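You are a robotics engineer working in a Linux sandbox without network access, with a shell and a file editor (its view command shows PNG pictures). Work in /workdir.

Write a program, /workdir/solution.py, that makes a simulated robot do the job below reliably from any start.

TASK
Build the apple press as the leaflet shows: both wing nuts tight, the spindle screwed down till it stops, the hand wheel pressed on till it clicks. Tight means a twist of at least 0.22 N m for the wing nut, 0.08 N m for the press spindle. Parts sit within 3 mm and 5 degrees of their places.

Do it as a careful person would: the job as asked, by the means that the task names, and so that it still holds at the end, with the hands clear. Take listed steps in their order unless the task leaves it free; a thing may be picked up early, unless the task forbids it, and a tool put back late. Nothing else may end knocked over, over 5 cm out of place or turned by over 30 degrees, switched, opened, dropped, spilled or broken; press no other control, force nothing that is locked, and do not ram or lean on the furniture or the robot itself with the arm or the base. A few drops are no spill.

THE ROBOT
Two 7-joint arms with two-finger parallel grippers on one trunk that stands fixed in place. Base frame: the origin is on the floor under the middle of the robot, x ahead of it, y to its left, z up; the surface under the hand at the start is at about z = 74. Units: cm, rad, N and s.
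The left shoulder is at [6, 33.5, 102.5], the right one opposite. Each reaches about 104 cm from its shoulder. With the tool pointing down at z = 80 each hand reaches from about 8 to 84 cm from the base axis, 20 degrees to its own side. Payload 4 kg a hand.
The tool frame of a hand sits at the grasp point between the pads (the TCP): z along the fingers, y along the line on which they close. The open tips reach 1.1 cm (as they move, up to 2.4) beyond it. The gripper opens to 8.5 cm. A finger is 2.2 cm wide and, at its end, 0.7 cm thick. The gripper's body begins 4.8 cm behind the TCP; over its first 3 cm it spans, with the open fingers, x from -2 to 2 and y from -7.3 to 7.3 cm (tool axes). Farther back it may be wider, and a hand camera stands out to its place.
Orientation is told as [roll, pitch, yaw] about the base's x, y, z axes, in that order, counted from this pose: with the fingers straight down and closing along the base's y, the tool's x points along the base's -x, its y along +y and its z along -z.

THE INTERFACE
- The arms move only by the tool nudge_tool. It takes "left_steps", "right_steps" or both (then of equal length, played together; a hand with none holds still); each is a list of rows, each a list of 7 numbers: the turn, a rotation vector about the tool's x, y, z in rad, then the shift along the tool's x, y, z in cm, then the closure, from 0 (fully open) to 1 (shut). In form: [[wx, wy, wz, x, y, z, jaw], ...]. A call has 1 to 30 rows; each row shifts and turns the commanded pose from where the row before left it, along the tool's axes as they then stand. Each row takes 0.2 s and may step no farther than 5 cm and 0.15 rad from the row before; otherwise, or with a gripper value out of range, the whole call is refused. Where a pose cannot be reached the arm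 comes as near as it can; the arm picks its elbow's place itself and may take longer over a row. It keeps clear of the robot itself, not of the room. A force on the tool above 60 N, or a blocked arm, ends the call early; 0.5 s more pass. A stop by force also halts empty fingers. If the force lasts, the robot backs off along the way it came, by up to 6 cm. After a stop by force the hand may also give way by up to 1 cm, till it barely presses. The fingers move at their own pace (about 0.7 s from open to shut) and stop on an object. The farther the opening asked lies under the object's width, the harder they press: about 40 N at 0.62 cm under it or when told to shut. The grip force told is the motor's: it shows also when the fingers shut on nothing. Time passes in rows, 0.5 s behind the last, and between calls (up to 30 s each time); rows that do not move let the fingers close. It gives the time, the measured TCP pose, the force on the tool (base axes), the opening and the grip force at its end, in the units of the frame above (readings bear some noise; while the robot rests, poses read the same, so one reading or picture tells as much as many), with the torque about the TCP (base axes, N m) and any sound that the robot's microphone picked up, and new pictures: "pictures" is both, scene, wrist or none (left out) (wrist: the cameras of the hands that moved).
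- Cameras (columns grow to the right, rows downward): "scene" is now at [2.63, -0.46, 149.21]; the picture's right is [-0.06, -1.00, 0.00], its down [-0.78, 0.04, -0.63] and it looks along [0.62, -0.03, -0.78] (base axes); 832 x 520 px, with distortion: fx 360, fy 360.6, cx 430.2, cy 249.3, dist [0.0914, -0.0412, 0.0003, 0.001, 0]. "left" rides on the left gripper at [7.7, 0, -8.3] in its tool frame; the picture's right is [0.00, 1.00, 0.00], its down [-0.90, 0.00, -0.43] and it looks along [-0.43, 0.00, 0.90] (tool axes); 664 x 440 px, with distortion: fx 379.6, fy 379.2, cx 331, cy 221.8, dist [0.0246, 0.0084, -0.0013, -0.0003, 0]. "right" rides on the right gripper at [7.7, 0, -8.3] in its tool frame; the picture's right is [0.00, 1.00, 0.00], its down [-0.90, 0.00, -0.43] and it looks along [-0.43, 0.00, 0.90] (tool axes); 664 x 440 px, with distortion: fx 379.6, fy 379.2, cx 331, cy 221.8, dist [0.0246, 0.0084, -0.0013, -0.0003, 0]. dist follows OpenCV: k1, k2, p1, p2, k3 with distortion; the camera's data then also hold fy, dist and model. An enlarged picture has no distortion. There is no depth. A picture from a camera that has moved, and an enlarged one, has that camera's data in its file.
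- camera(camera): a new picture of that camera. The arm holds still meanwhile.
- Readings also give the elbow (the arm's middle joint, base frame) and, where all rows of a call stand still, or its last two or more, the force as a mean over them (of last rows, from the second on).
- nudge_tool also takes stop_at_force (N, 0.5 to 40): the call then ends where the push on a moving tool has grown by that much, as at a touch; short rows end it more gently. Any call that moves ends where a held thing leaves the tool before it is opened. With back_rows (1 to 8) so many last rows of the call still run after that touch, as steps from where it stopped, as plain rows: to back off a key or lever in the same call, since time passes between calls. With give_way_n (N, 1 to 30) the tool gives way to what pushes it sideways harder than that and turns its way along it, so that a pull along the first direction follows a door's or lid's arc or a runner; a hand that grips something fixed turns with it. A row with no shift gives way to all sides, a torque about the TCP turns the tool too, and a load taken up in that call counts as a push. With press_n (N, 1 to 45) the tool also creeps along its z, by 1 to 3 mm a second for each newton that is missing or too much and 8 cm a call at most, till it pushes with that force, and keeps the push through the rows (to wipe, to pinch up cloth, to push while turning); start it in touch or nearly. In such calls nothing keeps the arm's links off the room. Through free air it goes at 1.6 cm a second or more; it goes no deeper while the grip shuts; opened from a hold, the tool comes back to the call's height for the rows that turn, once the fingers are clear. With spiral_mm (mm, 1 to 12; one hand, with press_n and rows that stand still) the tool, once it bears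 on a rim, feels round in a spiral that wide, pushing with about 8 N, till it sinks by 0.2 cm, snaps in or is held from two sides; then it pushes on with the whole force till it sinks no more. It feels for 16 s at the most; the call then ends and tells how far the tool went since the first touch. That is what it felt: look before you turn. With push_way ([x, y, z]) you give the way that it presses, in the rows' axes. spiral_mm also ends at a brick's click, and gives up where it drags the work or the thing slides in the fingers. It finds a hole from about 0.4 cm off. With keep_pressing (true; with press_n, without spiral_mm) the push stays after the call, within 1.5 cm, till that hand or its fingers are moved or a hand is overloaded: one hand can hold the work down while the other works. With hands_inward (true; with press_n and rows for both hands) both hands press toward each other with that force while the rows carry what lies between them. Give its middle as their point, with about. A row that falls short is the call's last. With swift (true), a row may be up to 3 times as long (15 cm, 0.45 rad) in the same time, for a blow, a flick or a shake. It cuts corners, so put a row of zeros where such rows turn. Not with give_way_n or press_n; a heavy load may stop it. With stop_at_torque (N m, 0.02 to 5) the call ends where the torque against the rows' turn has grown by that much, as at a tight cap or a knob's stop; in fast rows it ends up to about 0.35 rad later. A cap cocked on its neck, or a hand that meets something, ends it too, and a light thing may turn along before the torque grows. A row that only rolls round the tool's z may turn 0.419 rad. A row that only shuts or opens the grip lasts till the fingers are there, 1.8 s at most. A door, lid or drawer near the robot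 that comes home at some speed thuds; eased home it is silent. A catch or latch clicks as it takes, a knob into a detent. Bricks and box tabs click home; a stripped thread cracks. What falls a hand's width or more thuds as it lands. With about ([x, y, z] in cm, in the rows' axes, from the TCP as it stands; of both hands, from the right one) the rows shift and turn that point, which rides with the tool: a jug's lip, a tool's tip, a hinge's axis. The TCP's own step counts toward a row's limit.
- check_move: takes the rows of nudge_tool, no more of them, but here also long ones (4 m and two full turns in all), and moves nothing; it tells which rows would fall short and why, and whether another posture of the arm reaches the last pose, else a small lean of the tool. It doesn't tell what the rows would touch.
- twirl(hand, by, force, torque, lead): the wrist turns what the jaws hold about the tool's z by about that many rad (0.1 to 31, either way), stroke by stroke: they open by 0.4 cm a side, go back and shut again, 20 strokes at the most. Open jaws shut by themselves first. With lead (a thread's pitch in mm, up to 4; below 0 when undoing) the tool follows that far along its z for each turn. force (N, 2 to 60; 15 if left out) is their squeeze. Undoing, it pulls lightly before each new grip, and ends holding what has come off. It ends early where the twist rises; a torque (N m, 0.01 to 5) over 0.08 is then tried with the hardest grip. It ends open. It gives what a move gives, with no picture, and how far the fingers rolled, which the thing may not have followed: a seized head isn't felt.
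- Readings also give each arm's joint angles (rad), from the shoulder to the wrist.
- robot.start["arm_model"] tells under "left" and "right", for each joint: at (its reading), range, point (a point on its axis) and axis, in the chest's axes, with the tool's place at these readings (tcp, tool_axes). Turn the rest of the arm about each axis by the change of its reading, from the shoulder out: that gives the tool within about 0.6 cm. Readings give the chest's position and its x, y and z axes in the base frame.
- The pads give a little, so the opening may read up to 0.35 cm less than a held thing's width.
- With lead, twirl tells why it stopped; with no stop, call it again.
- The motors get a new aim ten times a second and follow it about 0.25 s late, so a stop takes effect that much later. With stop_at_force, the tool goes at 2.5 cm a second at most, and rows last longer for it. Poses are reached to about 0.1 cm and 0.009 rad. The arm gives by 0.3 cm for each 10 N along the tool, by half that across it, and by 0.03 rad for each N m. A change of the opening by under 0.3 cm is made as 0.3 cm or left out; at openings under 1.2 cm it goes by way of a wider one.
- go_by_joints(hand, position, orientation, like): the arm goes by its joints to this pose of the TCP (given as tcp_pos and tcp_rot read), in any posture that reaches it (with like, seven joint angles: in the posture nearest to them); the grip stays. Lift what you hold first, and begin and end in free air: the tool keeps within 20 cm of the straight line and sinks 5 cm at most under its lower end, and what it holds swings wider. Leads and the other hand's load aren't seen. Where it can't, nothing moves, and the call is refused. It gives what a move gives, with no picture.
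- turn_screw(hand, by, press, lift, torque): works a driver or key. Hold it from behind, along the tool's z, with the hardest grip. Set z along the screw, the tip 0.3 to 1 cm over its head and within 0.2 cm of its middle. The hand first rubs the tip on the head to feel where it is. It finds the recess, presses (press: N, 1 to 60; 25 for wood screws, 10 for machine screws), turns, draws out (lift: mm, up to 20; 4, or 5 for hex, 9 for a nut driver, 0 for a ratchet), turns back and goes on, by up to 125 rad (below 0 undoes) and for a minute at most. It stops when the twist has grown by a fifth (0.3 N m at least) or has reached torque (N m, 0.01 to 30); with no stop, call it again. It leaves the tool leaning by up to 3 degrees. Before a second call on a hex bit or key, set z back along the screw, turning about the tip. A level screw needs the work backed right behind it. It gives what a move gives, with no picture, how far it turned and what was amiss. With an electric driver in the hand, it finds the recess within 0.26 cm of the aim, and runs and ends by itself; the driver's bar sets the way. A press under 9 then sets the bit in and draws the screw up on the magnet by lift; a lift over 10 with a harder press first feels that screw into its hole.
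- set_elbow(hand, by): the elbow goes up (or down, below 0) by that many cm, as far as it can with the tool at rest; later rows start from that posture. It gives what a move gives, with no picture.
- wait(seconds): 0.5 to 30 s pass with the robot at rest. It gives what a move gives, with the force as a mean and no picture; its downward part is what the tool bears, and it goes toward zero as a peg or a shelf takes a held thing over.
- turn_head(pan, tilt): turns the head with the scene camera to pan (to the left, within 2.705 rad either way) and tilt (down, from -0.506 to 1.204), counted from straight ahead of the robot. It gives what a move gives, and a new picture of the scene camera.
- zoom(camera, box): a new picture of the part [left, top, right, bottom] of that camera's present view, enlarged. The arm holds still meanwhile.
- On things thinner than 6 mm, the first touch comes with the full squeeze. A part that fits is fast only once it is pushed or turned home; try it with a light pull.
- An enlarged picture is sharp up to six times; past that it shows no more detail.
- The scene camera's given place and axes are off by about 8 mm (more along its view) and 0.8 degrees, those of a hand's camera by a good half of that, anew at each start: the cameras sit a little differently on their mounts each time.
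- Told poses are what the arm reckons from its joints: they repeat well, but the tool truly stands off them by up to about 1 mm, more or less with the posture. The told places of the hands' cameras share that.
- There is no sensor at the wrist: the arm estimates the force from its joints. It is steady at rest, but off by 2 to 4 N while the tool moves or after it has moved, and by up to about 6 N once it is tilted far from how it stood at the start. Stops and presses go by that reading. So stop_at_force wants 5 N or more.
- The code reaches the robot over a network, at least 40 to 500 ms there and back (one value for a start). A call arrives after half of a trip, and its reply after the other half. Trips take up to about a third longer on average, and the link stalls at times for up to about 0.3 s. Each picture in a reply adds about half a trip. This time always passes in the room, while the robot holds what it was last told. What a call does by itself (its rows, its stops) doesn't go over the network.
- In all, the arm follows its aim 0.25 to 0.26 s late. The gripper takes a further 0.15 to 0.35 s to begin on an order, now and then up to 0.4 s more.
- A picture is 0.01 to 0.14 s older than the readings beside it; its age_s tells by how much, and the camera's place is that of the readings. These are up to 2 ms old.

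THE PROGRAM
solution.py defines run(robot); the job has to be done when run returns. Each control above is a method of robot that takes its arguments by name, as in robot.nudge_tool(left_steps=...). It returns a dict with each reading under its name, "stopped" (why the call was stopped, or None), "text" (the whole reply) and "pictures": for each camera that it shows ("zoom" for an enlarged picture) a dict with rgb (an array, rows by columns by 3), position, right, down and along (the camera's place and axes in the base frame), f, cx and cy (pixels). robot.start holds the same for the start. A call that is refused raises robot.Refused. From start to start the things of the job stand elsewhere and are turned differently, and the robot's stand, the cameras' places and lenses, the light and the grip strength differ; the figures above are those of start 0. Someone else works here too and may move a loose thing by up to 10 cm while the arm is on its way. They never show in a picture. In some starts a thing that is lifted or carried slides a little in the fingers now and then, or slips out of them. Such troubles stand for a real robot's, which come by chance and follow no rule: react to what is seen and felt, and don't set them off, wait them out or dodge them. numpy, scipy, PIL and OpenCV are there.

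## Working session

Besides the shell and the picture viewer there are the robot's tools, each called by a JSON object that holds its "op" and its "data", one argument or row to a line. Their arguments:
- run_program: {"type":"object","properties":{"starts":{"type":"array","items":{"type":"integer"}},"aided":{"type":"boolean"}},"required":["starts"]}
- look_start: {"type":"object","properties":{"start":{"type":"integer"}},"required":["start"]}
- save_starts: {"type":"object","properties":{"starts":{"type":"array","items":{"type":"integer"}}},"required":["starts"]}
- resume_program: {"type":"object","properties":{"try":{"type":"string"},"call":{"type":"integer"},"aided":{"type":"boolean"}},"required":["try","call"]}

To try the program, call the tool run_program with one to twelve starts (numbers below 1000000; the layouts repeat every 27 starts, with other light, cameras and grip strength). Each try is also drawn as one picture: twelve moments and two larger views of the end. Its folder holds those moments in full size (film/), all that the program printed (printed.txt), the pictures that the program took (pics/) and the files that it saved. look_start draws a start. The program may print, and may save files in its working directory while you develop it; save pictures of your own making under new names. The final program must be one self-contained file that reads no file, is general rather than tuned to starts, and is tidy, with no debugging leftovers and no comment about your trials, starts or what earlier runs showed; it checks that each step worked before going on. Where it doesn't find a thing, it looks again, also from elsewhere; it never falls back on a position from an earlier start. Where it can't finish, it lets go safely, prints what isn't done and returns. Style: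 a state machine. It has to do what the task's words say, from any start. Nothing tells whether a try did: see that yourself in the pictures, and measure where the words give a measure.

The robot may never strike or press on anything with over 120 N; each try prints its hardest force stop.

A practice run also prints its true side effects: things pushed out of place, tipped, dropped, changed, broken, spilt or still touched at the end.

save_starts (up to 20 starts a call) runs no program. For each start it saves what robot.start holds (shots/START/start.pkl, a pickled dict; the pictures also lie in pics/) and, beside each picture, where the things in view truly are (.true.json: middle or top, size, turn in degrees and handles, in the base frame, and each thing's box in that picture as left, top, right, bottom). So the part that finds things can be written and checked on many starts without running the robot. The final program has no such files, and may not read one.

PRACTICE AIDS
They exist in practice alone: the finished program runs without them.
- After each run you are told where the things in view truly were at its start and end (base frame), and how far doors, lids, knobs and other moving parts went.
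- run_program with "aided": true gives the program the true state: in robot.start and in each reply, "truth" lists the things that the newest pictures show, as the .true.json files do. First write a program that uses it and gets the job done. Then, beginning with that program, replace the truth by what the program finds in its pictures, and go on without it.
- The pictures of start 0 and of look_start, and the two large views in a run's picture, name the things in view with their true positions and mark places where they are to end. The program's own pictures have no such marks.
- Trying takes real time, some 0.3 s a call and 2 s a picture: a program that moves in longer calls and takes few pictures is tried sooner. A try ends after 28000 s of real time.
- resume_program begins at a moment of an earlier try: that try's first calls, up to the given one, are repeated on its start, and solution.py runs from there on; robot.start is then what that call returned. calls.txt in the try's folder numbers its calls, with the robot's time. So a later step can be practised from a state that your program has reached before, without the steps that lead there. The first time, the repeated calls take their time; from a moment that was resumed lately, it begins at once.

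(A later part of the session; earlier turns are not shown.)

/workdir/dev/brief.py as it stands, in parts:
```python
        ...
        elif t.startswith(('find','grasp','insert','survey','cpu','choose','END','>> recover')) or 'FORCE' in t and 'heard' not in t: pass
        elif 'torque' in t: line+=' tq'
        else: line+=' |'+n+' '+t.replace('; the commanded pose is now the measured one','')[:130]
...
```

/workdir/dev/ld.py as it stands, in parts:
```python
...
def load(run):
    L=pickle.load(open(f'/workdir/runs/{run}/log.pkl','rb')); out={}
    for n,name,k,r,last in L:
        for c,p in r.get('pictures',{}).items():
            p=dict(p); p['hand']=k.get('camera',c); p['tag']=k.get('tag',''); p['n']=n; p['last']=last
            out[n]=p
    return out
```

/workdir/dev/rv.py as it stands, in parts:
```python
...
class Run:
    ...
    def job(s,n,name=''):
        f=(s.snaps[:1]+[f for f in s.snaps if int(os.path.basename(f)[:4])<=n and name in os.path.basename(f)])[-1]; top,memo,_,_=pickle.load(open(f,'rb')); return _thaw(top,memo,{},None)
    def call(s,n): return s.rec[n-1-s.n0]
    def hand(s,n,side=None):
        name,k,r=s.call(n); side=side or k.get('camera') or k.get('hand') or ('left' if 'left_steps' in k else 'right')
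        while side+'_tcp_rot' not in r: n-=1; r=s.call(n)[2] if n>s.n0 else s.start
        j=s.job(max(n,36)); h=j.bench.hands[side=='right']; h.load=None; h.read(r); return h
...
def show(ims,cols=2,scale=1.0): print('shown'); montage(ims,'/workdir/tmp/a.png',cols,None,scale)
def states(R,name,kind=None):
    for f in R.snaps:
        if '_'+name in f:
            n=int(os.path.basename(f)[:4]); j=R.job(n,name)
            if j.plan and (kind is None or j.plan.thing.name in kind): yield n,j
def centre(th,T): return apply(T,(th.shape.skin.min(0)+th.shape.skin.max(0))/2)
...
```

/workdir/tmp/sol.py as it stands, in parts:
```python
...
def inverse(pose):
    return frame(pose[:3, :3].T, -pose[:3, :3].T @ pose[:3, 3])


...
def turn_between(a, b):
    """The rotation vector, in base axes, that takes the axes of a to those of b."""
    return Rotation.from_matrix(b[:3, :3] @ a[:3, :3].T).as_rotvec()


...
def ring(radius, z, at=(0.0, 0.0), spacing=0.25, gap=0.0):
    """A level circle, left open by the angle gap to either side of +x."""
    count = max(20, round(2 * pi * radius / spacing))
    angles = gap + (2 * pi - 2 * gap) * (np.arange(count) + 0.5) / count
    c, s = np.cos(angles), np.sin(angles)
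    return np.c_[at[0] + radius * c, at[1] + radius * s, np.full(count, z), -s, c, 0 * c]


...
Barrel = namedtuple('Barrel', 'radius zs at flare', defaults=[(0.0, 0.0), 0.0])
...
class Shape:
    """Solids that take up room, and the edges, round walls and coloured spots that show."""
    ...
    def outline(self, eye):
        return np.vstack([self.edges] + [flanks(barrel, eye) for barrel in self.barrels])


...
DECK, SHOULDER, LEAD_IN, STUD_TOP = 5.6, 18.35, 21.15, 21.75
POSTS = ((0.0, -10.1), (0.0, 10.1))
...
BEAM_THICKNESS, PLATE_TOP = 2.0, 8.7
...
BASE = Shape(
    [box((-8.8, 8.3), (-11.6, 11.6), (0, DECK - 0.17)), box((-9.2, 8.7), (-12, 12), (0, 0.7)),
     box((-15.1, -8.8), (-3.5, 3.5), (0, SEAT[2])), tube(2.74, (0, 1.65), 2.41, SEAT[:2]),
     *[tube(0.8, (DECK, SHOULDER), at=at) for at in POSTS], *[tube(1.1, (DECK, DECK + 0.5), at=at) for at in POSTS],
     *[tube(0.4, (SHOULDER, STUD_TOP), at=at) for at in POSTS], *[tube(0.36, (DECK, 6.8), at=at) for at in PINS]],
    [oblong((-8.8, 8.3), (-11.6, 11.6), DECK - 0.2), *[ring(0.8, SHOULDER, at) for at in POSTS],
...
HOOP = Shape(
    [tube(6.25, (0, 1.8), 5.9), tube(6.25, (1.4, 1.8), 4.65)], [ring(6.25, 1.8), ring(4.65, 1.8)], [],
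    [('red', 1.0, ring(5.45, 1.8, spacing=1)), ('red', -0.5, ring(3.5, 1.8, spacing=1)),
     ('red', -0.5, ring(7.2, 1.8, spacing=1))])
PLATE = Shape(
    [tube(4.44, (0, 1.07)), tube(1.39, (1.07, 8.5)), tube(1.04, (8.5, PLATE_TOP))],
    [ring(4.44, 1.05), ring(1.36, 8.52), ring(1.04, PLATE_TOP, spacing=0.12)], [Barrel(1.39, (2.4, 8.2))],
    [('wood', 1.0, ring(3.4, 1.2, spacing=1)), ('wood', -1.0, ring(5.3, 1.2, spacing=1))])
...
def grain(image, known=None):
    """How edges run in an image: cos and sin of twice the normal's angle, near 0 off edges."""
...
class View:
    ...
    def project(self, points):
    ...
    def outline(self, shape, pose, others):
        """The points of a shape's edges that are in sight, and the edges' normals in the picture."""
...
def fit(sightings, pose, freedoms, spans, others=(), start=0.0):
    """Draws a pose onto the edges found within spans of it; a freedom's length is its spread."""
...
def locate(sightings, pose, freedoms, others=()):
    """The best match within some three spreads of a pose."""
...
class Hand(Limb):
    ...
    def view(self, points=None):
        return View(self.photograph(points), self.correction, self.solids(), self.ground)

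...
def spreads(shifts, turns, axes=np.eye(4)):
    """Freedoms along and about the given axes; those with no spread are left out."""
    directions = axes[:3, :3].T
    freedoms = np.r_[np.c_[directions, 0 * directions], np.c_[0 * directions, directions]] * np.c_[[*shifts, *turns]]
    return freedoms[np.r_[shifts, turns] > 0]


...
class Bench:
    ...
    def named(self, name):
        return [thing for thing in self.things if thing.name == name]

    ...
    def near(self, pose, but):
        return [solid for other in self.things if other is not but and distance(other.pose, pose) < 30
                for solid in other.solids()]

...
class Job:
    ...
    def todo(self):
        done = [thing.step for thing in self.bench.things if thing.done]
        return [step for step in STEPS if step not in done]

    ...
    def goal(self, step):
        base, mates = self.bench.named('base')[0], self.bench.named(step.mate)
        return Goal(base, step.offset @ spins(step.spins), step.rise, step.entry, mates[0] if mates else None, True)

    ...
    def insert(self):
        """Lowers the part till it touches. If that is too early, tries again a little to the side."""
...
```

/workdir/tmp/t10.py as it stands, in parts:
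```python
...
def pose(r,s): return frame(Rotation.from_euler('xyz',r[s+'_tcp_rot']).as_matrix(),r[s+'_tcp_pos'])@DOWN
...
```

```bash
cd /workdir && sed -i "s/elif 'torque' in t: line+=' tq'/elif 'torque' in t: line+=' tq'\n        elif 'held thing left' in t and globals().get('fast'): line+=' hl'/" dev/brief.py && python3 dev/brief.py 029 | grep -E "^#|nut|spi|whe|\|" | cut -c1-520
```

```text
# 029_start114
 ~2.73 ~0.79 |15 >> survey
250 sta L0/0 s.93 s.88 |260 <nudge_tool> heard: thud|stopped in row 9 (left hand): the held thing left the tool F [1.5 0.5 0.4] T [-0.05 0.33 0.05] |260 !! TROUBLE in carry : the left hand was stopped on its way |261 >> search b.72 r.90 s.20 |269 hunt stave [62.03 31.36 75.7] tilt 78 |269 search cpu 13 |269 >> search b.75 r.96 s.62 |277 hunt stave [62.00 31.39 75.69] tilt 101 |277 search cpu 13
336 pla L22/22 p.92 p.89 p.87 h.77 i-0.09 p.66 |357 >> review ~0.94 p.83 c.88 h.81 p.74
363 bea R40/40 b.96 b.92 |372 <nudge_tool> stopped in row 7 (right hand): the held thing left the tool F [-0.2 0.8 -0.9] T [0.07 -0.31 -0.32] |372 !! TROUBLE in grasp : the beam did not come up |374 >> search b.77 r.00 r.00 b.76 |383 hunt beam [59.11 -42.03 75.00] tilt 0 |383 search cpu 10 |383 >> review ~0.84 p.83 c.82 h.93 p.69
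410 nut R24/66 n.86 n.92 n.88 b.80 i-0.00 n.88 ~0.42 {left lean 8} 21.06 20.88 20.84 20.81 20.66 20.64 20.55 20.57 20.51 20.50 20.32 20.23 tq hl 20.19
565 nut R20/70 ~0.81 n.81 n.89 n.87 b.62 i0.00 n.89 {left lean 0} 20.95 20.87 20.85 20.74 20.61 20.64 20.59 20.52 20.44 20.42 20.31 20.25 tq hl hl 20.25
729 spi R22/61 ~0.59 s.68 s.71 s.76 b.85 i0.07 s.72 s.80 {left lean 22} 17.52 17.48 17.38 17.29 17.21 17.20 17.13 17.10 17.10 17.02 17.03 16.98 16.87 16.88 16.80 16.79 16.76 16.70 16.66 16.57 16.60 16.53 16.49 tq 16.44
936 whe R28/28 w.99 w.89 |946 <nudge_tool> stopped in row 5 (right hand): the held thing left the tool F [-0.3 0.8 2.1] T [-0.16 0.01 -0.36] |946 !! TROUBLE in carry : the right hand was stopped on its way |947 >> search b.59 r.00 r.00 w.72 |956 hunt wheel [85.36 -30.61 74.57] tilt 0
956 whe R40/40 w.63 w.93 w.93 s.59 i-0.08 w.62 |981 <nudge_tool> heard: snap F [-5.4 2.6 34.8] T [0.26 0.21 0.04] |982 press_wheel 0 at [-0.28 -0.05 24.94] cpu 0 |982 >> review p.78 c.85 h.81 |986 >> finish
# 029_start115
 ~0.12 ~1.00 |16 >> survey
34 nut* R28/28 n.81 n.75 n.07 i0.11 n.76 n.76 n.14
331 pla L8/8 p.84 p.73 p.90 h.94 i-0.01 p.67 |352 >> review p.87 c.87 h.96 p.66
377 nut L24/66 n.86 n.88 n.93 b.72 i0.07 n.92 {left lean 4} 21.09 21.06 20.99 20.89 20.84 20.80 20.71 20.73 20.61 20.52 20.50 20.38 tq hl hl hl 20.36 tq hl hl hl hl hl hl 20.35
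562 nut L32/58 n.69 n.74 n.84 b.57 i-0.00 n.76 {left lean 0} 21.16 21.09 20.98 20.96 20.89 20.82 20.77 20.66 20.62 20.55 20.54 20.45 tq hl hl 20.40
719 spi L19/68 s.40 s.27 |733 <nudge_tool> stopped in row 8 (left hand): the held thing left the tool F [-1.3 -0.5 -3.2] T [0.13 -0.26 -0.28] |733 !! TROUBLE in carry : the left hand was stopped on its way |734 >> search b.70 r.84 s.18 |743 hunt spindle [57.17 7.02 75.08] tilt 83 |743 search cpu 14 |743 !! TROUBLE in choose : the spindle cannot be brought to its place |743 >> search b.69 r.82 s.55 |751 hunt spindle None |751 search cpu 13 |751 >> survey ~1.01 s.58 |769 hunt spindle [56.90 6.98 75.12] tilt 83 |769 !
# 029_start116
 ~0.92 ~2.97 |16 >> survey ~0.41
288 pla L22/22 p.88 p.81 p.80 h.64 i0.01 p.54 |309 >> review p.83 c.87 h.91 p.68 |315 >> centre p.55 |323 >> review p.86 c.78 h.93 p.71
348 nut L24/66 n.85 n.93 n.89 b.83 i0.11 n.88 {right lean 0} 21.06 21.02 20.98 20.93 20.85 20.82 20.75 20.68 20.59 20.54 20.48 20.42 tq hl hl hl hl hl 20.39
520 nut R20/70 n.83 n.84 |533 carry cpu 16 n.82 b.80 i0.03 n.88 {left lean 4} 21.08 21.07 20.98 20.89 20.85 20.81 20.71 20.66 20.58 20.50 20.50 tq hl hl hl hl 20.40 tq hl 20.38
690 spi R15/68 ~0.43 s.65 s.64 s.72 b.89 i0.10 s.80 s.79 {right lean 22} 17.60 17.54 17.50 17.44 17.43 17.40 17.37 17.29 17.25 17.19 17.20 17.18 17.12 17.06 17.03 17.00 16.94 16.90 16.86 16.83 16.77 16.77 16.70 tq 16.67
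896 whe R15/15 w.69 w.61 w.61 s.45 s.48 i-0.44 w.70 |920 <nudge_tool> heard: snap F [-3.6 -4.6 24.6] T [0.33 0.17 0.21] |921 press_wheel 0 at [0.03 0.02 24.67] cpu 0 |921 >> review p.89 c.76 h.90 |926 >> finish
# 029_start117
 ~3.06 ~1.05 |15 >> survey ~0.41
282 pla L15/15 p.85 p.78 p.87 h.88 i-0.09 p.61 |303 >> review p.79 c.83 h.96 p.70
328 nut R24/66 n.89 n.08 |335 !! TROUBLE in grasp : the nut is not between the fingers |337 >> search b.70 r.89 n.03 |346 hunt nut [47.62 -11.87 74.74] tilt 91 |346 search cpu 11
346 nut R36/54 n.89 n.94 n.95 b.91 i0.04 n.93 {left lean 8} 20.99 20.96 20.91 20.92 20.84 20.71 20.63 20.58 20.50 20.54 20.41 20.43 tq hl 20.30
500 nut* R28/28 ~0.72 n.88 n.71 n.79 i-0.09 n.77
521 nut L24/66 n.87 n.90 n.92 b.90 i0.06 n.88 ~0.44 {left lean 0} 20.97 20.98 20.86 20.80 20.73 20.69 20.63 20.54 20.61 20.51 20.35 20.42 tq hl hl hl hl 20.39
687 spi R22/61 ~0.55 s.60 s.72 s.79 b.89 i0.08 s.77 s.83 {left lean 22} 17.58 17.55 17.48 17.43 17.43 17.39 17.36 17.31 17.21 17.15 17.13 17.08 17.03 16.98 16.95 16.93 16.87 16.84 16.83 16.78 16.73 16.65 16.62 tq 16.61
901 whe R28/28 w.00 w.83 w.88 s.50 i-0.19 w.94 |927 <nudge_tool> heard: snap F [-4.7 1. 35.1] T [0.02 0.13 0.22] |928 press_wheel 0 at [0.18 -0.14 24.74] cpu 0 |928 >> review p.79 c.92 h.79 |932 >> finish
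# 029_start118
 ~0.28 ~0.94 |16 >> survey
34 nut* R28/28 n.83 n.76 n.14 i0.16 n.66 n.21 n.68
311 pla L22/22 p.83 p.79 p.88 h.88 i-0.09 p.63 |332 >> review p.80 c.89 h.80 p.70
357 nut R24/66 n.88 n.91 n.93 b.89 i0.01 n.89 {left lean 4} 21.15 21.06 21.05 20.98 20.93 20.86 20.83 20.68 20.63 20.61 20.47 hl 20.28 tq hl hl 20.36
515 nut R24/66 ~0.51 n.86 n.86 n.93 b.89 i0.09 n.90 {left lean 0} 21.12 21.10 21.02 20.91 20.88 20.83 20.78 20.70 20.63 20.56 20.56 20.47 tq hl hl hl hl 20.47 tq hl 20.44
699 spi R22/61 ~0.71 s.66 s.78 s.77 b.77 i-0.04 s.85 s.84 {left lean 15} 17.66 17.67 17.66 17.61 17.50 17.48 17.49 17.47 17.40 17.35 17.27 17.31 17.25 17.20 17.19 17.09 17.07 16.99 16.96 16.92 16.88 16.85 16.86 tq 16.82
904 whe R34/34 w.68 w.95 w.87 s.55 i-0.05 w.74 |930 <nudge_tool> heard: snap F [-4.8 3.8 35.6] T [-0.07 0.13 -0.03] |931 press_wheel 0 at [0.18 0.02 24.76] cpu 0 |931 >> review p.86 c.85 h.77 |935 >> finish
# 029_start119
 ~0.73 ~1.08 |15 >> survey ~0.46
286 pla L15/15 p.81 p.82 p.92 h.77 i-0.33 p.66 |307 >> review p.77 c.73 h.95 p.77
332 nut R24/66 n.89 n.94 n.95 b.93 i-0.00 n.92 {left lean 8} 21.11 21.03 20.98 20.93 20.78 20.77 20.69 20.69 20.60 20.54 20.50 20.33 tq hl hl hl 20.27
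496 nut* R24/24 ~0.73 n.79 n.82 n.81 i0.00 n.80
517 nut L24/66 n.85 n.89 n.93 b.69 i-0.09 n.90 ~0.52 {left lean 0} 20.98 20.96 20.88 20.82 20.76 20.68 20.64 20.56 20.54 20.53 20.43 20.37 tq hl hl 20.39
674 spi R40/43 ~0.61 s.56 s.48 s.70 b.85 i0.11 s.77 s.79 {left lean 22} 17.56 17.56 17.53 17.48 17.44 17.38 17.32 17.26 17.22 17.16 17.20 17.14 17.10 17.03 17.00 16.95 16.88 16.84 16.81 16.74 16.73 16.70 16.62 tq 16.63
877 whe R34/34 w.65 w.94 w.92 s.73 i-0.14 w.78 |913 !! TROUBLE in inspect : the wheel does not sit right
914 whe L16/15 w.72 w.64 w.75 s.44 s.48 i0.18 w.56 |952 <nudge_tool> heard: snap F [-4.7 2.8 35.2] T [0.15 0.2 -0.06] |953 press_wheel 0 at [0.07 0.3 24.91] cpu 0 |953 >> review p.84 c.80 h.90 |957 >> finish
# 029_start120
 ~0.71 ~3.04 |16 >> survey
283 pla L22/22 p.91 p.90 p.88 h.80 i-0.11 p.63 |304 >> review p.79 c.67 h.95 p.65
330 nut R24/66 n.87 n.90 n.90 b.96 i0.03 n.90 {right lean 0} 21.09 21.02 20.97 20.84 20.86 20.75 20.73 20.67 20.64 20.53 20.56 20.52 tq hl hl 20.40 tq hl 20.35
505 nut L28/62 n.86 n.89 n.94 b.90 i-0.08 n.91 {left lean 4} 21.26 21.24 21.16 21.11 21.08 20.96 20.90 20.87 20.77 20.76 20.73 20.66 tq hl hl hl hl hl 20.57 tq hl 20.56
682 spi R22/61 ~0.76 s.71 s.73 s.82 b.84 i0.13 s.75 ~0.49 s.81 {right lean 22} 17.61 17.52 17.46 17.44 17.42 17.35 17.34 17.31 17.26 17.21 17.12 17.11 17.05 17.07 17.02 16.98 16.91 16.87 16.82 16.78 16.73 16.65 16.62 tq 16.59
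889 whe R15/15 w.81 w.62 w.79 s.36 s.33 i0.17 w.81 |913 <nudge_tool> heard: snap F [-5.2 -1.2 24.6] T [-0.03 0.11 -0.02] |914 press_wheel 0 at [-0.24 -0.12 24.61] cpu 0 |914 >> review p.78 c.58 h.91 |919 >> finish
# 029_start121
 ~0.11 ~1.31 |16 >> survey ~0.41 |35 >> survey
72 pan R15/15 p.96 p.01 |78 !! TROUBLE in grasp : the pan is not between the fingers |80 >> search b.83 r.80 p.04 |89 hunt pan [81.64 -15.99 75.20] tilt 0 |89 search cpu 13
325 pla L15/15 p.86 p.75 p.88 h.78 i-0.12 p.57 |347 >> review p.75 c.59 h.91 p.70
372 nut L20/70 n.90 n.92 n.90 b.69 i-0.01 n.91 {left lean 8} 21.28 21.19 tq 21.12 21.16 21.05 20.98 20.95 20.89 20.84 20.75 20.67 20.61 20.56 tq hl hl hl 20.51
566 nut* R0/0 ~0.73 n.77 n.83 n.86 i-0.01 n.82
587 nut R19/71 n.82 n.89 n.89 b.83 i-0.00 n.68 ~1.42 {left lean 0} 21.23 20.99 21.13 21.02 20.98 20.90 20.84 20.81 20.74 20.66 20.59 20.52 tq hl hl 20.53
745 spi R15/68 ~0.56 s.67 s.63 s.78 b.91 i-0.05 s.76 ~0.61 s.84 {left lean 22} 17.65 17.69 17.70 17.66 17.64 17.58 17.52 17.51 17.46 17.39 17.34 17.31 17.28 17.23 17.17 17.15 17.09 17.06 17.02 16.97 16.92 16.91 16.85 tq 16.82 tq 16.81
983 whe R28/28 w.99 w.71 w.77 s.46 s.44 i0.12 w.85 |1008 <nudge_tool> heard: snap F [-2.6 2.1 25.3] T [-0.06 0.09 0.18] |1009 press_wheel 0 at [-0.03 0.00 24.62] cpu 0 |1009 >> review p.78 c.59 h.86 |1013 >> finish
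```

```bash
cd /workdir && cat > tmp/t31.py <<'E'
import sys; sys.path.insert(0,'/workdir/dev')
from rv import *
from sol import *
np.set_printoptions(precision=2,suppress=True)
R=Run('029_start115'); j=R.job(719,'approach'); b=j.bench; th=j.thing; v=R.view(722)
print(th.pose)
fr=spreads((0.3,0.3,0.03),(0,0,0.06)); ims=[]
def draw(T):
    im=v.rgb.copy()
    for u in v.project(v.outline(th.shape,T,[])[0]): cv2.circle(im,(int(u[0]*16),int(u[1]*16)),12,(0,255,255),-1,cv2.LINE_AA,4)
    return im
ims=[v.rgb,draw(th.pose)]
m=fit([(v,th.shape)],th.pose,fr,(0.2,0.12,0.08,0.05,0.04)); print(m.support,m.count,m.pose[:3,3]-th.pose[:3,3],np.degrees(turn_between(th.pose,m.pose))); ims.append(draw(m.pose))
g=np.dstack([v.grain*127+128,np.full(v.grain.shape[:2],128)]).astype(np.uint8); ims.append(g)
show(ims,2,1.0)
E
python3 tmp/t31.py; python3 dev/brief.py 027_start108 560 760 | cut -c1-900
```

```text
[[-1.   -0.    0.02 63.89]
 [ 0.02 -0.13  0.99 -9.6 ]
 [ 0.    0.99  0.13 74.56]
 [ 0.    0.    0.    1.  ]]
0.2737764111783484 160 [ 0.04 -0.11 -0.01] [0.   0.   0.14]
shown
# 027_start108
 i0.08 n.83 {left lean 4} 21.43 21.33 21.28 21.18 21.13 21.08 21.02 20.96 20.86 20.79 20.75 20.71 tq hl hl |694 !! TROUBLE in turn_nut : the nut has jammed above the beam {left lean 4} tq hl hl |718 !! TROUBLE in turn_nut : the nut has jammed above the beam {left lean 4} tq hl 20.61
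738 spi R58/25 ~0.74 s.68 s.72 s.71 b.73 i0.11 s.73
```

View /workdir/tmp/a.png

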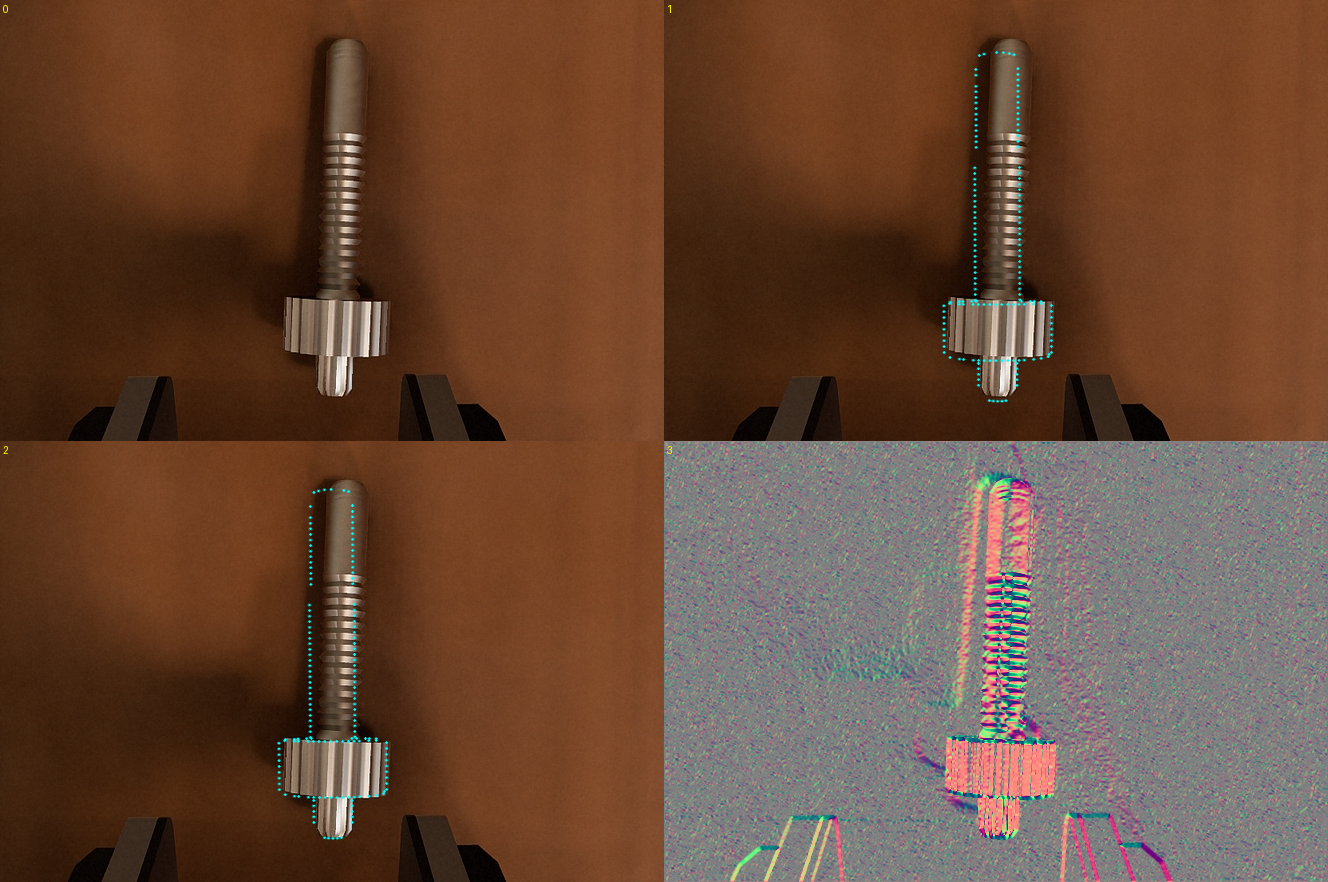

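```bash
cd /workdir && ls runs/029_start117 runs/024_start203 | head -40; ls runs/029_start117/film | head -20; cat tmp/t30.py; python3 - <<'E'
import pickle
st,rec=pickle.load(open('/workdir/runs/022_start14/rec.pkl','rb'))
t=[c[2].get('truth') for c in rec if isinstance(c[2],dict) and c[2].get('truth')]
print(t[-1][:3])
E
```

```text
runs/024_start203:
calls.txt
dbg
film
film.png
log.txt
pics
printed.txt
rec.pkl
solution.py

runs/029_start117:
calls.txt
dbg
film
film.png
log.txt
pics
printed.txt
rec.pkl
solution.py
00_0s.png
01_53s.png
02_109s.png
03_182s.png
04_290s.png
05_403s.png
06_616s.png
07_803s.png
08_990s.png
09_1223s.png
10_1430s.png
11_1679s.png
"""review views: offsets against the pan"""
import sys; sys.path.insert(0,'/workdir/dev')
from rv import *
for name in sys.argv[1:]:
    R=Run(name); ns=[int(os.path.basename(f)[:4]) for f in R.snaps]
    for f in [f for f in R.snaps if 'review' in f]:
        n=int(os.path.basename(f)[:4]); j=R.job(n,'review'); n1=min(m for m in ns if m>n); V=[R.view(k) for k in sorted(R.pics) if n<k<=n1]; b=j.bench
        pan=b.named('pan')[0]; out=''
        for zs in (0.1,):
            m=b.match(V,pan,spreads((0.3,0.3,zs),(0,0,0))); ch=m.pose@inverse(pan.pose); out+=' pan %.2f %s'%(m.support,ch[:3,3].round(2))
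            for t in b.named('cup')+b.named('hoop')+b.named('plate'):
                q=b.match(V,t,spreads((0.2,0.2,0.1),(0,0,0)),ch@t.pose); out+=' %s %.2f %s'%(t.name[0],q.support,(q.pose-ch@t.pose)[:3,3].round(2))
        print(name[-3:],n,re.sub(r' +',' ',out) if 0 else ' '.join(out.split()),flush=True)
[{'name': 'steel juice cup', 'centre': [55.8, 10.0, 77.0], 'size': [4.8, 4.8, 3.6], 'yaw': 84.0, 'tilt': 0, 'foot_top_z': [75.2, 78.8]}, {'name': 'juice pan', 'centre': [66.0, 10.0, 80.9], 'size': [16.0, 18.8, 2.6], 'yaw': -91.0, 'tilt': 0, 'foot_top_z': [79.6, 82.2]}, {'name': 'basket stave', 'centre': [69.0, 14.9, 84.5], 'size': [2.6, 0.9, 9.0], 'yaw': 161.0, 'tilt': 0, 'foot_top_z': [80.0, 89.0]}]
```

```bash
cd /workdir && cat > tmp/t32.py <<'E'
"""truth series of pan/hoop/plate in aided runs"""
import pickle,glob,sys,numpy as np
for d in sorted(sum((glob.glob('/workdir/runs/%s*'%a) for a in sys.argv[1:]),[])):
    try: st,rec=pickle.load(open(d+'/rec.pkl','rb'))
    except Exception as e: continue
    last={}; out=[]
    for i,c in enumerate(rec):
        t=c[2].get('truth') if isinstance(c[2],dict) else None
        for q in t or ():
            k={'juice pan':'pan','basket hoop':'hoop','pressing plate':'plate','cross beam':'beam','wing nut':'nut'}.get(q['name'])
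            z={'pan':80.9,'hoop':88.5,'plate':85.9,'beam':93.4,'nut':95.5}.get(k)
            if k and abs(q['centre'][2]-z)<0.15:
                p=(round(q['centre'][0]+(1.4 if k=='pan' else 0),1),q['centre'][1])
                if last.get(k)!=p and not(k=='nut' and k in last): out.append('%d %s%s'%(i,k,p)); last[k]=p
    if 'plate' in last: print(d[-12:],' '.join(out).replace(', ',','))
E
python3 tmp/t32.py 014 020 021 022 024
```

```text
s/014_start1 66 pan(67.6,5.0) 119 pan(67.4,5.1) 136 pan(67.5,5.1) 146 pan(67.4,5.1) 151 pan(67.4,5.0) 171 pan(67.5,5.1) 276 hoop(67.6,5.4) 277 hoop(67.6,5.5) 293 hoop(67.5,5.3) 294 plate(67.3,5.2) 295 plate(67.3,5.3) 313 beam(67.5,5.1)
/014_start16 69 pan(67.5,15.0) 70 pan(67.6,15.0) 141 pan(67.6,14.9) 159 pan(67.6,15.0) 176 pan(67.6,14.9) 192 pan(67.6,15.0) 226 pan(67.5,14.9) 262 hoop(67.8,15.0) 263 hoop(67.7,15.0) 280 plate(67.6,14.9) 304 beam(67.5,15.1) 305 beam(67.6,15.1)
/014_start23 67 pan(67.5,10.0) 84 pan(67.6,10.0) 171 pan(67.4,10.1) 188 pan(67.5,10.0) 239 pan(67.6,10.0) 258 hoop(67.8,10.0) 275 plate(67.6,10.3) 276 plate(67.7,10.3) 293 beam(67.6,10.1)
s/014_start5 81 pan(67.5,10.1) 82 pan(67.4,10.1) 99 pan(67.5,10.2) 152 pan(67.5,10.1) 169 pan(67.5,10.2) 188 pan(67.4,10.2) 204 pan(67.4,10.1) 220 pan(67.4,10.2) 236 pan(67.4,10.1) 253 pan(67.5,10.1) 272 hoop(67.7,10.2) 291 plate(67.6,10.1) 292 plate(67.7,10.1) 293 plate(67.6,10.1) 309 beam(67.6,10.1)
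/020_start12 65 pan(67.4,-5.1) 83 pan(67.5,-5.1) 162 pan(67.4,-5.1) 200 pan(67.5,-5.0) 255 pan(67.5,-5.1) 276 hoop(67.5,-5.1) 296 plate(67.7,-5.2) 297 plate(67.8,-5.3) 298 plate(67.7,-5.2) 317 beam(67.4,-5.1) 318 beam(67.5,-5.1) 422 plate(67.8,-5.2) 431 nut(67.5,-15.1) 681 plate(67.7,-5.2) 1094 plate(67.8,-5.2) 1688 plate(67.8,-5.3)
/020_start23 66 pan(67.6,10.0) 67 pan(67.6,10.1) 86 pan(67.5,10.1) 166 pan(67.6,10.1) 185 pan(67.5,10.1) 280 hoop(67.7,10.1) 300 plate(67.7,10.3) 320 beam(67.5,10.1) 435 nut(67.5,-0.1) 444 hoop(67.6,10.1) 4240 plate(67.7,10.2)
/020_start25 82 pan(72.5,-0.1) 194 pan(72.6,0.0) 302 pan(72.6,0.1) 341 hoop(72.7,0.0) 361 plate(72.8,-0.1) 363 plate(72.8,0.0) 383 beam(72.4,-0.1) 405 pan(72.6,0.0) 405 hoop(72.6,0.0) 405 plate(72.7,-0.1) 500 nut(72.5,-10.1) 615 pan(72.5,0.0) 632 pan(73.2,1.8) 632 hoop(73.2,2.3) 632 plate(73.5,1.9) 632 beam(73.1,1.7)
s/020_start5 83 pan(67.5,10.1) 320 hoop(67.6,10.1) 321 hoop(67.5,10.1) 341 plate(67.5,10.2) 368 plate(67.6,10.0) 369 plate(67.6,10.1) 388 beam(67.6,9.9) 409 plate(67.6,10.0) 688 nut(67.5,20.1) 913 plate(67.6,10.1) 1001 hoop(67.6,10.1) 1020 plate(67.6,10.0)
s/021_start0 88 pan(67.6,-5.0) 89 pan(67.6,-4.9) 107 pan(67.6,-5.0) 208 pan(67.5,-5.0) 228 pan(67.4,-5.0) 346 hoop(67.4,-5.0) 368 plate(67.6,-5.3) 369 plate(67.6,-5.2) 454 beam(67.5,-4.9) 474 plate(67.6,-5.3) 568 nut(67.5,-15.1) 749 hoop(67.4,-5.1)
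/021_start11 65 pan(67.5,10.1) 66 pan(67.6,10.0) 84 pan(67.5,10.1) 114 pan(67.5,10.0) 178 pan(67.6,10.0) 335 hoop(67.8,10.0) 356 plate(67.8,10.2) 376 beam(67.6,9.9) 439 plate(67.8,10.1) 533 hoop(67.7,10.0) 722 nut(67.5,20.1) 859 plate(67.7,10.1) 866 plate(67.7,10.2)
s/021_start3 87 pan(72.4,5.0) 276 pan(72.4,4.9) 315 hoop(72.4,5.0) 336 plate(72.2,5.0) 337 plate(72.3,5.0) 356 beam(72.5,4.9) 376 plate(72.2,5.0) 539 plate(72.3,5.0) 671 nut(72.5,15.1)
s/021_start6 67 pan(67.5,10.0) 68 pan(67.5,9.9) 86 pan(67.4,9.9) 125 pan(67.5,9.9) 146 pan(67.4,9.9) 287 hoop(67.6,9.9) 307 plate(67.6,10.0) 308 plate(67.5,10.0) 334 hoop(67.5,9.9) 334 beam(67.4,9.9) 627 nut(67.5,20.1)
s/021_start8 66 pan(67.5,-5.0) 67 pan(67.5,-4.9) 85 pan(67.6,-4.9) 103 pan(67.6,-5.0) 293 hoop(67.6,-5.0) 314 plate(67.8,-5.2) 315 plate(67.7,-5.2) 335 beam(67.5,-4.9) 451 nut(67.5,-15.1) 532 pan(67.5,-5.0)
024_start200 67 pan(67.6,10.0) 68 pan(67.5,10.1) 87 pan(67.6,10.1) 167 pan(67.6,10.0) 304 hoop(67.7,9.8) 305 hoop(67.7,9.9) 318 hoop(67.6,10.0) 318 plate(67.7,10.2) 336 hoop(67.7,10.0) 342 plate(67.7,9.9) 357 hoop(68.0,10.3)
024_start201 85 pan(67.4,-5.0) 142 pan(67.5,-5.0) 162 pan(67.4,-4.9) 202 pan(67.5,-5.0) 220 pan(67.5,-4.9) 238 pan(67.4,-5.0) 276 pan(67.5,-5.0) 297 hoop(67.6,-5.0) 337 plate(67.7,-5.0) 429 beam(67.6,-5.0) 430 beam(67.6,-5.1)
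024_start202 71 pan(67.5,10.0) 92 pan(67.6,10.0) 283 pan(67.5,10.1) 308 hoop(67.6,10.1) 349 plate(67.5,10.0) 350 plate(67.5,10.1) 369 beam(67.5,10.1)
024_start203 84 pan(67.5,10.0) 211 pan(67.6,10.0) 314 hoop(67.7,9.9) 355 plate(67.7,9.8) 356 plate(67.7,9.9) 401 hoop(68.0,10.2) 409 beam(67.6,9.9)
024_start205 93 pan(67.5,15.0) 94 pan(67.4,15.1) 113 pan(67.5,15.1) 153 pan(67.6,15.1) 237 pan(67.5,15.1) 330 pan(67.6,15.1) 334 pan(67.6,15.0) 352 pan(67.6,15.1) 414 hoop(67.7,14.9) 454 plate(67.7,14.8) 469 pan(67.6,15.0) 469 hoop(68.0,15.3) 495 beam(67.5,14.9)
```

```bash
cd /workdir && cat > tmp/t33.py <<'E'
"""plate at align: estimates vs truth"""
import sys; sys.path.insert(0,'/workdir/dev')
from rv import *
np.set_printoptions(precision=2,suppress=True)
for d in sorted(sum((glob.glob('/workdir/runs/%s*'%a) for a in sys.argv[1:]),[])):
    R=Run(os.path.basename(d))
    for n,j in states(R,'insert',['plate']):
        if not j.plan.goal.final: continue
        th=j.plan.thing; h=j.plan.hand; b=j.bench; base=b.named('base')[0]
        def T(n,name):
            t=[q for q in R.call(n)[2].get('truth') or () if q['name']==name]; return (np.array(t[0]['centre']),t[0]['tilt']) if t else (np.zeros(3),-1)
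        k=max(m for m in R.pics if m<=n); k2=min(m for m in R.pics if m>n)
        hk=R.hand(k); est=centre(th,hk.pose@h.in_hand); nom=centre(th,hk.pose@inverse(j.plan.grip.tool))
        print(d[-11:],h.side[0],'closing',h.pose[:2,1],'est-true',est-T(k,'pressing plate')[0],'nom-true',nom-T(k,'pressing plate')[0],'tilt',T(k,'pressing plate')[1],'est tilt',(hk.pose@h.in_hand)[:2,2]*57,'base',base.pose[:2,3],'hoop',T(k,'basket hoop')[0][:2],'end',T(k2,'pressing plate')[0][:2])
E
python3 tmp/t33.py 021_start0 021_start11 021_start3 021_start6 021_start8 020 024
```

```text
020_start12 l closing [-0.71 -0.7 ] est-true [ 0.01 -0.1  -0.16] nom-true [-0.02  0.08 -0.17] tilt 0 est tilt [-0.38  0.43] base [67.56 -5.21] hoop [67.5 -5.1] end [67.7 -5.2]
020_start23 l closing [-0.87 -0.5 ] est-true [ 0.05  0.14 -0.08] nom-true [ 0.13 -0.06 -0.02] tilt 1 est tilt [0.23 0.6 ] base [67.78 10.16] hoop [67.7 10.1] end [67.7 10.3]
020_start25 l closing [-0.87 -0.5 ] est-true [ 0.17 -0.04 -0.02] nom-true [ 0.08 -0.05  0.06] tilt 0 est tilt [-0.28 -0.06] base [72.81 -0.06] hoop [72.7  0. ] end [72.8  0. ]
/020_start5 l closing [-0.87 -0.49] est-true [ 0.05 -0.06 -0.13] nom-true [ 0.09  0.11 -0.01] tilt 0 est tilt [-0.3   0.62] base [67.58  9.95] hoop [67.5 10.1] end [71.8 54.8]
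/020_start5 l closing [-0.97 -0.26] est-true [-0.   -0.07 -0.08] nom-true [ 0.09 -0.02 -0.02] tilt 0 est tilt [0.04 0.26] base [67.5   9.95] hoop [67.5 10.1] end [67.6 10.1]
/021_start0 l closing [-0.7  -0.71] est-true [ 0.07 -0.11 -0.12] nom-true [ 0.09 -0.05  0.28] tilt 0 est tilt [-0.65  0.73] base [67.54 -5.23] hoop [67.4 -5. ] end [67.6 -5.2]
021_start11 l closing [-0.87 -0.5 ] est-true [0.09 0.03 0.1 ] nom-true [ 0.15 -0.13  0.06] tilt 0 est tilt [-0.39  0.77] base [67.93  9.93] hoop [67.8 10. ] end [67.8 10.2]
/021_start3 l closing [-0.51 -0.86] est-true [ 0.03 -0.09 -0.11] nom-true [ 0.02  0.   -0.16] tilt 0 est tilt [-0.62  0.04] base [72.47  4.83] hoop [72.4  5. ] end [72.3  5. ]
/021_start6 l closing [-0.97 -0.26] est-true [-0.01 -0.16  0.01] nom-true [-0.06 -0.1  -0.07] tilt 0 est tilt [0.16 0.19] base [67.65  9.66] hoop [67.6  9.9] end [67.5 10. ]
/021_start8 l closing [-0.5  -0.87] est-true [ 0.04 -0.12  0.01] nom-true [ 0.11 -0.03  0.08] tilt 0 est tilt [-0.14 -0.06] base [67.51 -5.17] hoop [67.6 -5. ] end [67.7 -5.2]
24_start200 l closing [-0.97 -0.26] est-true [0.14 0.   0.02] nom-true [ 0.06 -0.    0.14] tilt 0 est tilt [-0.05 -0.31] base [67.86 10.01] hoop [67.7 10. ] end [67.7  9.9]
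24_start201 l closing [-0.97 -0.26] est-true [ 0.14  0.04 -0.09] nom-true [ 0.02 -0.01 -0.03] tilt 0 est tilt [-0.03 -0.14] base [67.75 -4.96] hoop [67.6 -5. ] end [67.7 -5. ]
24_start202 l closing [-0.97 -0.25] est-true [-0.03  0.11  0.02] nom-true [-0.09  0.11  0.04] tilt 0 est tilt [-0.08 -0.06] base [67.58 10.16] hoop [67.6 10.1] end [67.5 10.1]
24_start203 l closing [-0.97 -0.26] est-true [ 0.03 -0.13 -0.09] nom-true [-0.07 -0.06 -0.04] tilt 0 est tilt [-0.27  0.54] base [67.74  9.77] hoop [67.7  9.9] end [67.7  9.9]
24_start205 l closing [-0.97 -0.26] est-true [ 0.02  0.15 -0.06] nom-true [-0.03  0.06 -0.05] tilt 0 est tilt [-0.32 -0.01] base [67.75 14.97] hoop [67.7 14.9] end [67.7 14.8]
```

```bash
cd /workdir && cat > tmp/t34.py <<'E'
"""review views: offsets against the posts"""
import sys; sys.path.insert(0,'/workdir/dev')
from rv import *
np.set_printoptions(precision=2,suppress=True)
TOPS=Shape(BASE.solids,[ring(0.8, SHOULDER, at,spacing=0.1) for at in POSTS],[*[Barrel(0.8,(13,18.2),at) for at in POSTS],*[Barrel(0.39,(18.6,21.5),at) for at in POSTS]])
STEM=Shape(PLATE.solids,[ring(1.36,8.52,spacing=0.1),ring(1.04,PLATE_TOP,spacing=0.1)],[Barrel(1.39,(6.5,8.2))])
TRUE={114:((-.1,.1),(-.1,.1)),115:((.2,0),(.3,0)),116:((.1,0),(9,9)),117:((.1,-.2),(.2,-.3)),118:((.1,.1),(.1,0)),119:((.1,.2),(.1,.1)),120:((.1,0),(.3,-.1)),121:((.1,-.1),(.2,-.1))}
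ims=[]
for d in sorted(sum((glob.glob('/workdir/runs/%s*'%a) for a in sys.argv[1:]),[])):
    name=os.path.basename(d); R=Run(name); ns=[int(os.path.basename(f)[:4]) for f in R.snaps]
    for f in [f for f in R.snaps if 'review' in f]:
        n=int(os.path.basename(f)[:4]); j=R.job(n,'review'); n1=min(m for m in ns if m>n); V=[R.view(k) for k in sorted(R.pics) if n<k<=n1]; b=j.bench
        if not j.todo(): continue
        base,hoop,plate=(b.named(k)[0] for k in('base','hoop','plate')); out=''
        for W in (V,V[:1],V[1:]):
          m=locate([(v,TOPS) for v in W],base.pose,spreads((0.2,0.2,0.1*(len(W)>1)),(0,0,0.005)),b.near(base.pose,base)); ch=m.pose@inverse(base.pose); out+='\n   posts %.2f %d %s'%(m.support,m.count,(m.pose-base.pose)[:3,3])
          for t,s in ((hoop,HOOP),(plate,STEM)):
            q=locate([(v,s) for v in W],ch@t.pose,spreads((0.2,0.2,0.03*(len(W)>1)),(0,0,0)),b.near(t.pose,t)); out+=' %s %.2f %d %s'%(t.name[0],q.support,q.count,(q.pose-ch@t.pose)[:3,3])
            if len(W)>1 and t is plate:
              for v in W:
                im=v.rgb.copy()
                for S,P,o in ((TOPS,m.pose,base),(STEM,q.pose,plate)):
                  for u in v.project(v.outline(S,P,b.near(P,o))[0]): cv2.circle(im,(int(u[0]*16),int(u[1]*16)),8,(0,255,255),-1,cv2.LINE_AA,4)
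                ims.append(im)
        print(name[-3:],n,TRUE.get(int(name.split('start')[1])),out,flush=True)
show(ims[:4],2,1.0)
E
python3 tmp/t34.py 029
```

```text
114 357 ((-0.1, 0.1), (-0.1, 0.1)) 
   posts 0.72 338 [ 0.19 -0.13 -0.2 ] h 0.81 484 [-0.09  0.09  0.08] p 0.85 280 [-0.12  0.1  -0.  ]
   posts 0.73 169 [ 0.12 -0.17  0.  ] h 0.94 242 [-0.08  0.06  0.  ] p 0.83 140 [-0.17  0.03  0.  ]
   posts 0.67 169 [ 0.12 -0.04  0.  ] h 0.94 242 [-0.04  0.1   0.  ] p 0.85 140 [-0.13  0.13  0.  ]
114 383 ((-0.1, 0.1), (-0.1, 0.1)) 
   posts 0.72 338 [ 0.04 -0.21 -0.11] h 0.94 484 [-0.08  0.11  0.09] p 0.81 280 [-0.13  0.1   0.03]
   posts 0.76 169 [ 0.03 -0.2   0.  ] h 0.94 242 [-0.06  0.09  0.  ] p 0.87 140 [-0.14  0.07  0.  ]
   posts 0.65 169 [-0.02 -0.2   0.  ] h 0.93 242 [-0.05  0.12  0.  ] p 0.91 140 [-0.15  0.16  0.  ]
115 352 ((0.2, 0), (0.3, 0)) 
   posts 0.71 336 [-0.13  0.11 -0.08] h 0.96 482 [ 0.15 -0.03  0.1 ] p 0.78 280 [ 0.27 -0.05  0.05]
   posts 0.76 169 [-0.16  0.1   0.  ] h 0.96 241 [ 0.19 -0.02  0.  ] p 0.85 140 [ 0.28 -0.05  0.  ]
   posts 0.67 167 [-0.16  0.09  0.  ] h 0.96 242 [ 0.19 -0.02  0.  ] p 0.81 140 [ 0.32 -0.06  0.  ]
116 309 ((0.1, 0), (9, 9)) 
   posts 0.73 335 [-0.16  0.08 -0.11] h 0.91 483 [ 0.13 -0.04  0.11] p 0.85 280 [ 0.34 -0.07  0.02]
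   posts 0.82 169 [-0.19  0.06  0.  ] h 0.93 241 [ 0.16 -0.03  0.  ] p 0.92 140 [ 0.3 -0.1  0. ]
   posts 0.62 166 [-0.21  0.1   0.  ] h 0.92 242 [ 0.18 -0.03  0.  ] p 0.82 140 [ 0.35 -0.05  0.  ]
116 323 ((0.1, 0), (9, 9)) 
   posts 0.71 335 [-0.19  0.1  -0.05] h 0.93 484 [ 0.13 -0.04  0.1 ] p 0.89 280 [ 0.11 -0.03  0.03]
   posts 0.80 168 [-0.19  0.11  0.  ] h 0.93 242 [ 0.16 -0.03  0.  ] p 0.91 140 [ 0.1  -0.06  0.  ]
   posts 0.62 167 [-0.21  0.08  0.  ] h 0.92 242 [ 0.18 -0.03  0.  ] p 0.86 140 [ 0.12 -0.    0.  ]
117 303 ((0.1, -0.2), (0.2, -0.3)) 
   posts 0.77 335 [-0.05  0.29 -0.08] h 0.96 483 [ 0.07 -0.14  0.11] p 0.84 280 [ 0.21 -0.26  0.05]
   posts 0.81 169 [-0.09  0.28  0.  ] h 0.94 241 [ 0.12 -0.14  0.  ] p 0.85 140 [ 0.23 -0.25  0.  ]
   posts 0.74 166 [-0.11  0.31  0.  ] h 0.98 242 [ 0.13 -0.16  0.  ] p 0.87 140 [ 0.26 -0.28  0.  ]
118 332 ((0.1, 0.1), (0.1, 0)) 
   posts 0.71 339 [ 0.21 -0.09 -0.11] h 0.80 482 [0.05 0.03 0.1 ] p 0.83 280 [ 0.08 -0.    0.02]
   posts 0.80 170 [ 0.14 -0.13  0.  ] h 0.93 241 [0.1  0.03 0.  ] p 0.92 140 [ 0.11 -0.01  0.  ]
   posts 0.69 169 [ 0.09 -0.    0.  ] h 0.93 241 [0.12 0.02 0.  ] p 0.78 140 [ 0.13 -0.    0.  ]
119 307 ((0.1, 0.2), (0.1, 0.1)) 
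   posts 0.70 336 [-0.06 -0.17 -0.11] h 0.95 484 [0.07 0.09 0.07] p 0.90 280 [ 0.11 -0.01  0.01]
   posts 0.73 169 [-0.07 -0.16  0.  ] h 0.94 242 [0.07 0.07 0.  ] p 0.93 140 [ 0.08 -0.07  0.  ]
   posts 0.59 169 [-0.11 -0.22  0.  ] h 0.96 242 [0.09 0.15 0.  ] p 0.88 140 [0.11 0.1  0.  ]
120 304 ((0.1, 0), (0.3, -0.1)) 
   posts 0.68 335 [-0.16 -0.02 -0.07] h 0.95 484 [ 0.16 -0.07  0.11] p 0.81 280 [ 0.26 -0.14  0.03]
   posts 0.79 168 [-0.16 -0.01  0.  ] h 0.95 242 [ 0.19 -0.06  0.  ] p 0.82 140 [ 0.28 -0.14  0.  ]
   posts 0.63 167 [-0.19 -0.05  0.  ] h 0.96 242 [ 0.19 -0.06  0.  ] p 0.87 140 [ 0.23 -0.09  0.  ]
121 347 ((0.1, -0.1), (0.2, -0.1)) 
   posts 0.72 334 [-0.1   0.08 -0.1 ] h 0.91 484 [ 0.14 -0.13  0.12] p 0.79 280 [ 0.14 -0.15  0.02]
   posts 0.69 168 [-0.15  0.08  0.  ] h 0.95 242 [ 0.18 -0.12  0.  ] p 0.88 140 [ 0.17 -0.17  0.  ]
   posts 0.76 166 [-0.13  0.05  0.  ] h 0.89 242 [ 0.21 -0.11  0.  ] p 0.77 140 [ 0.13 -0.08  0.  ]
shown
```

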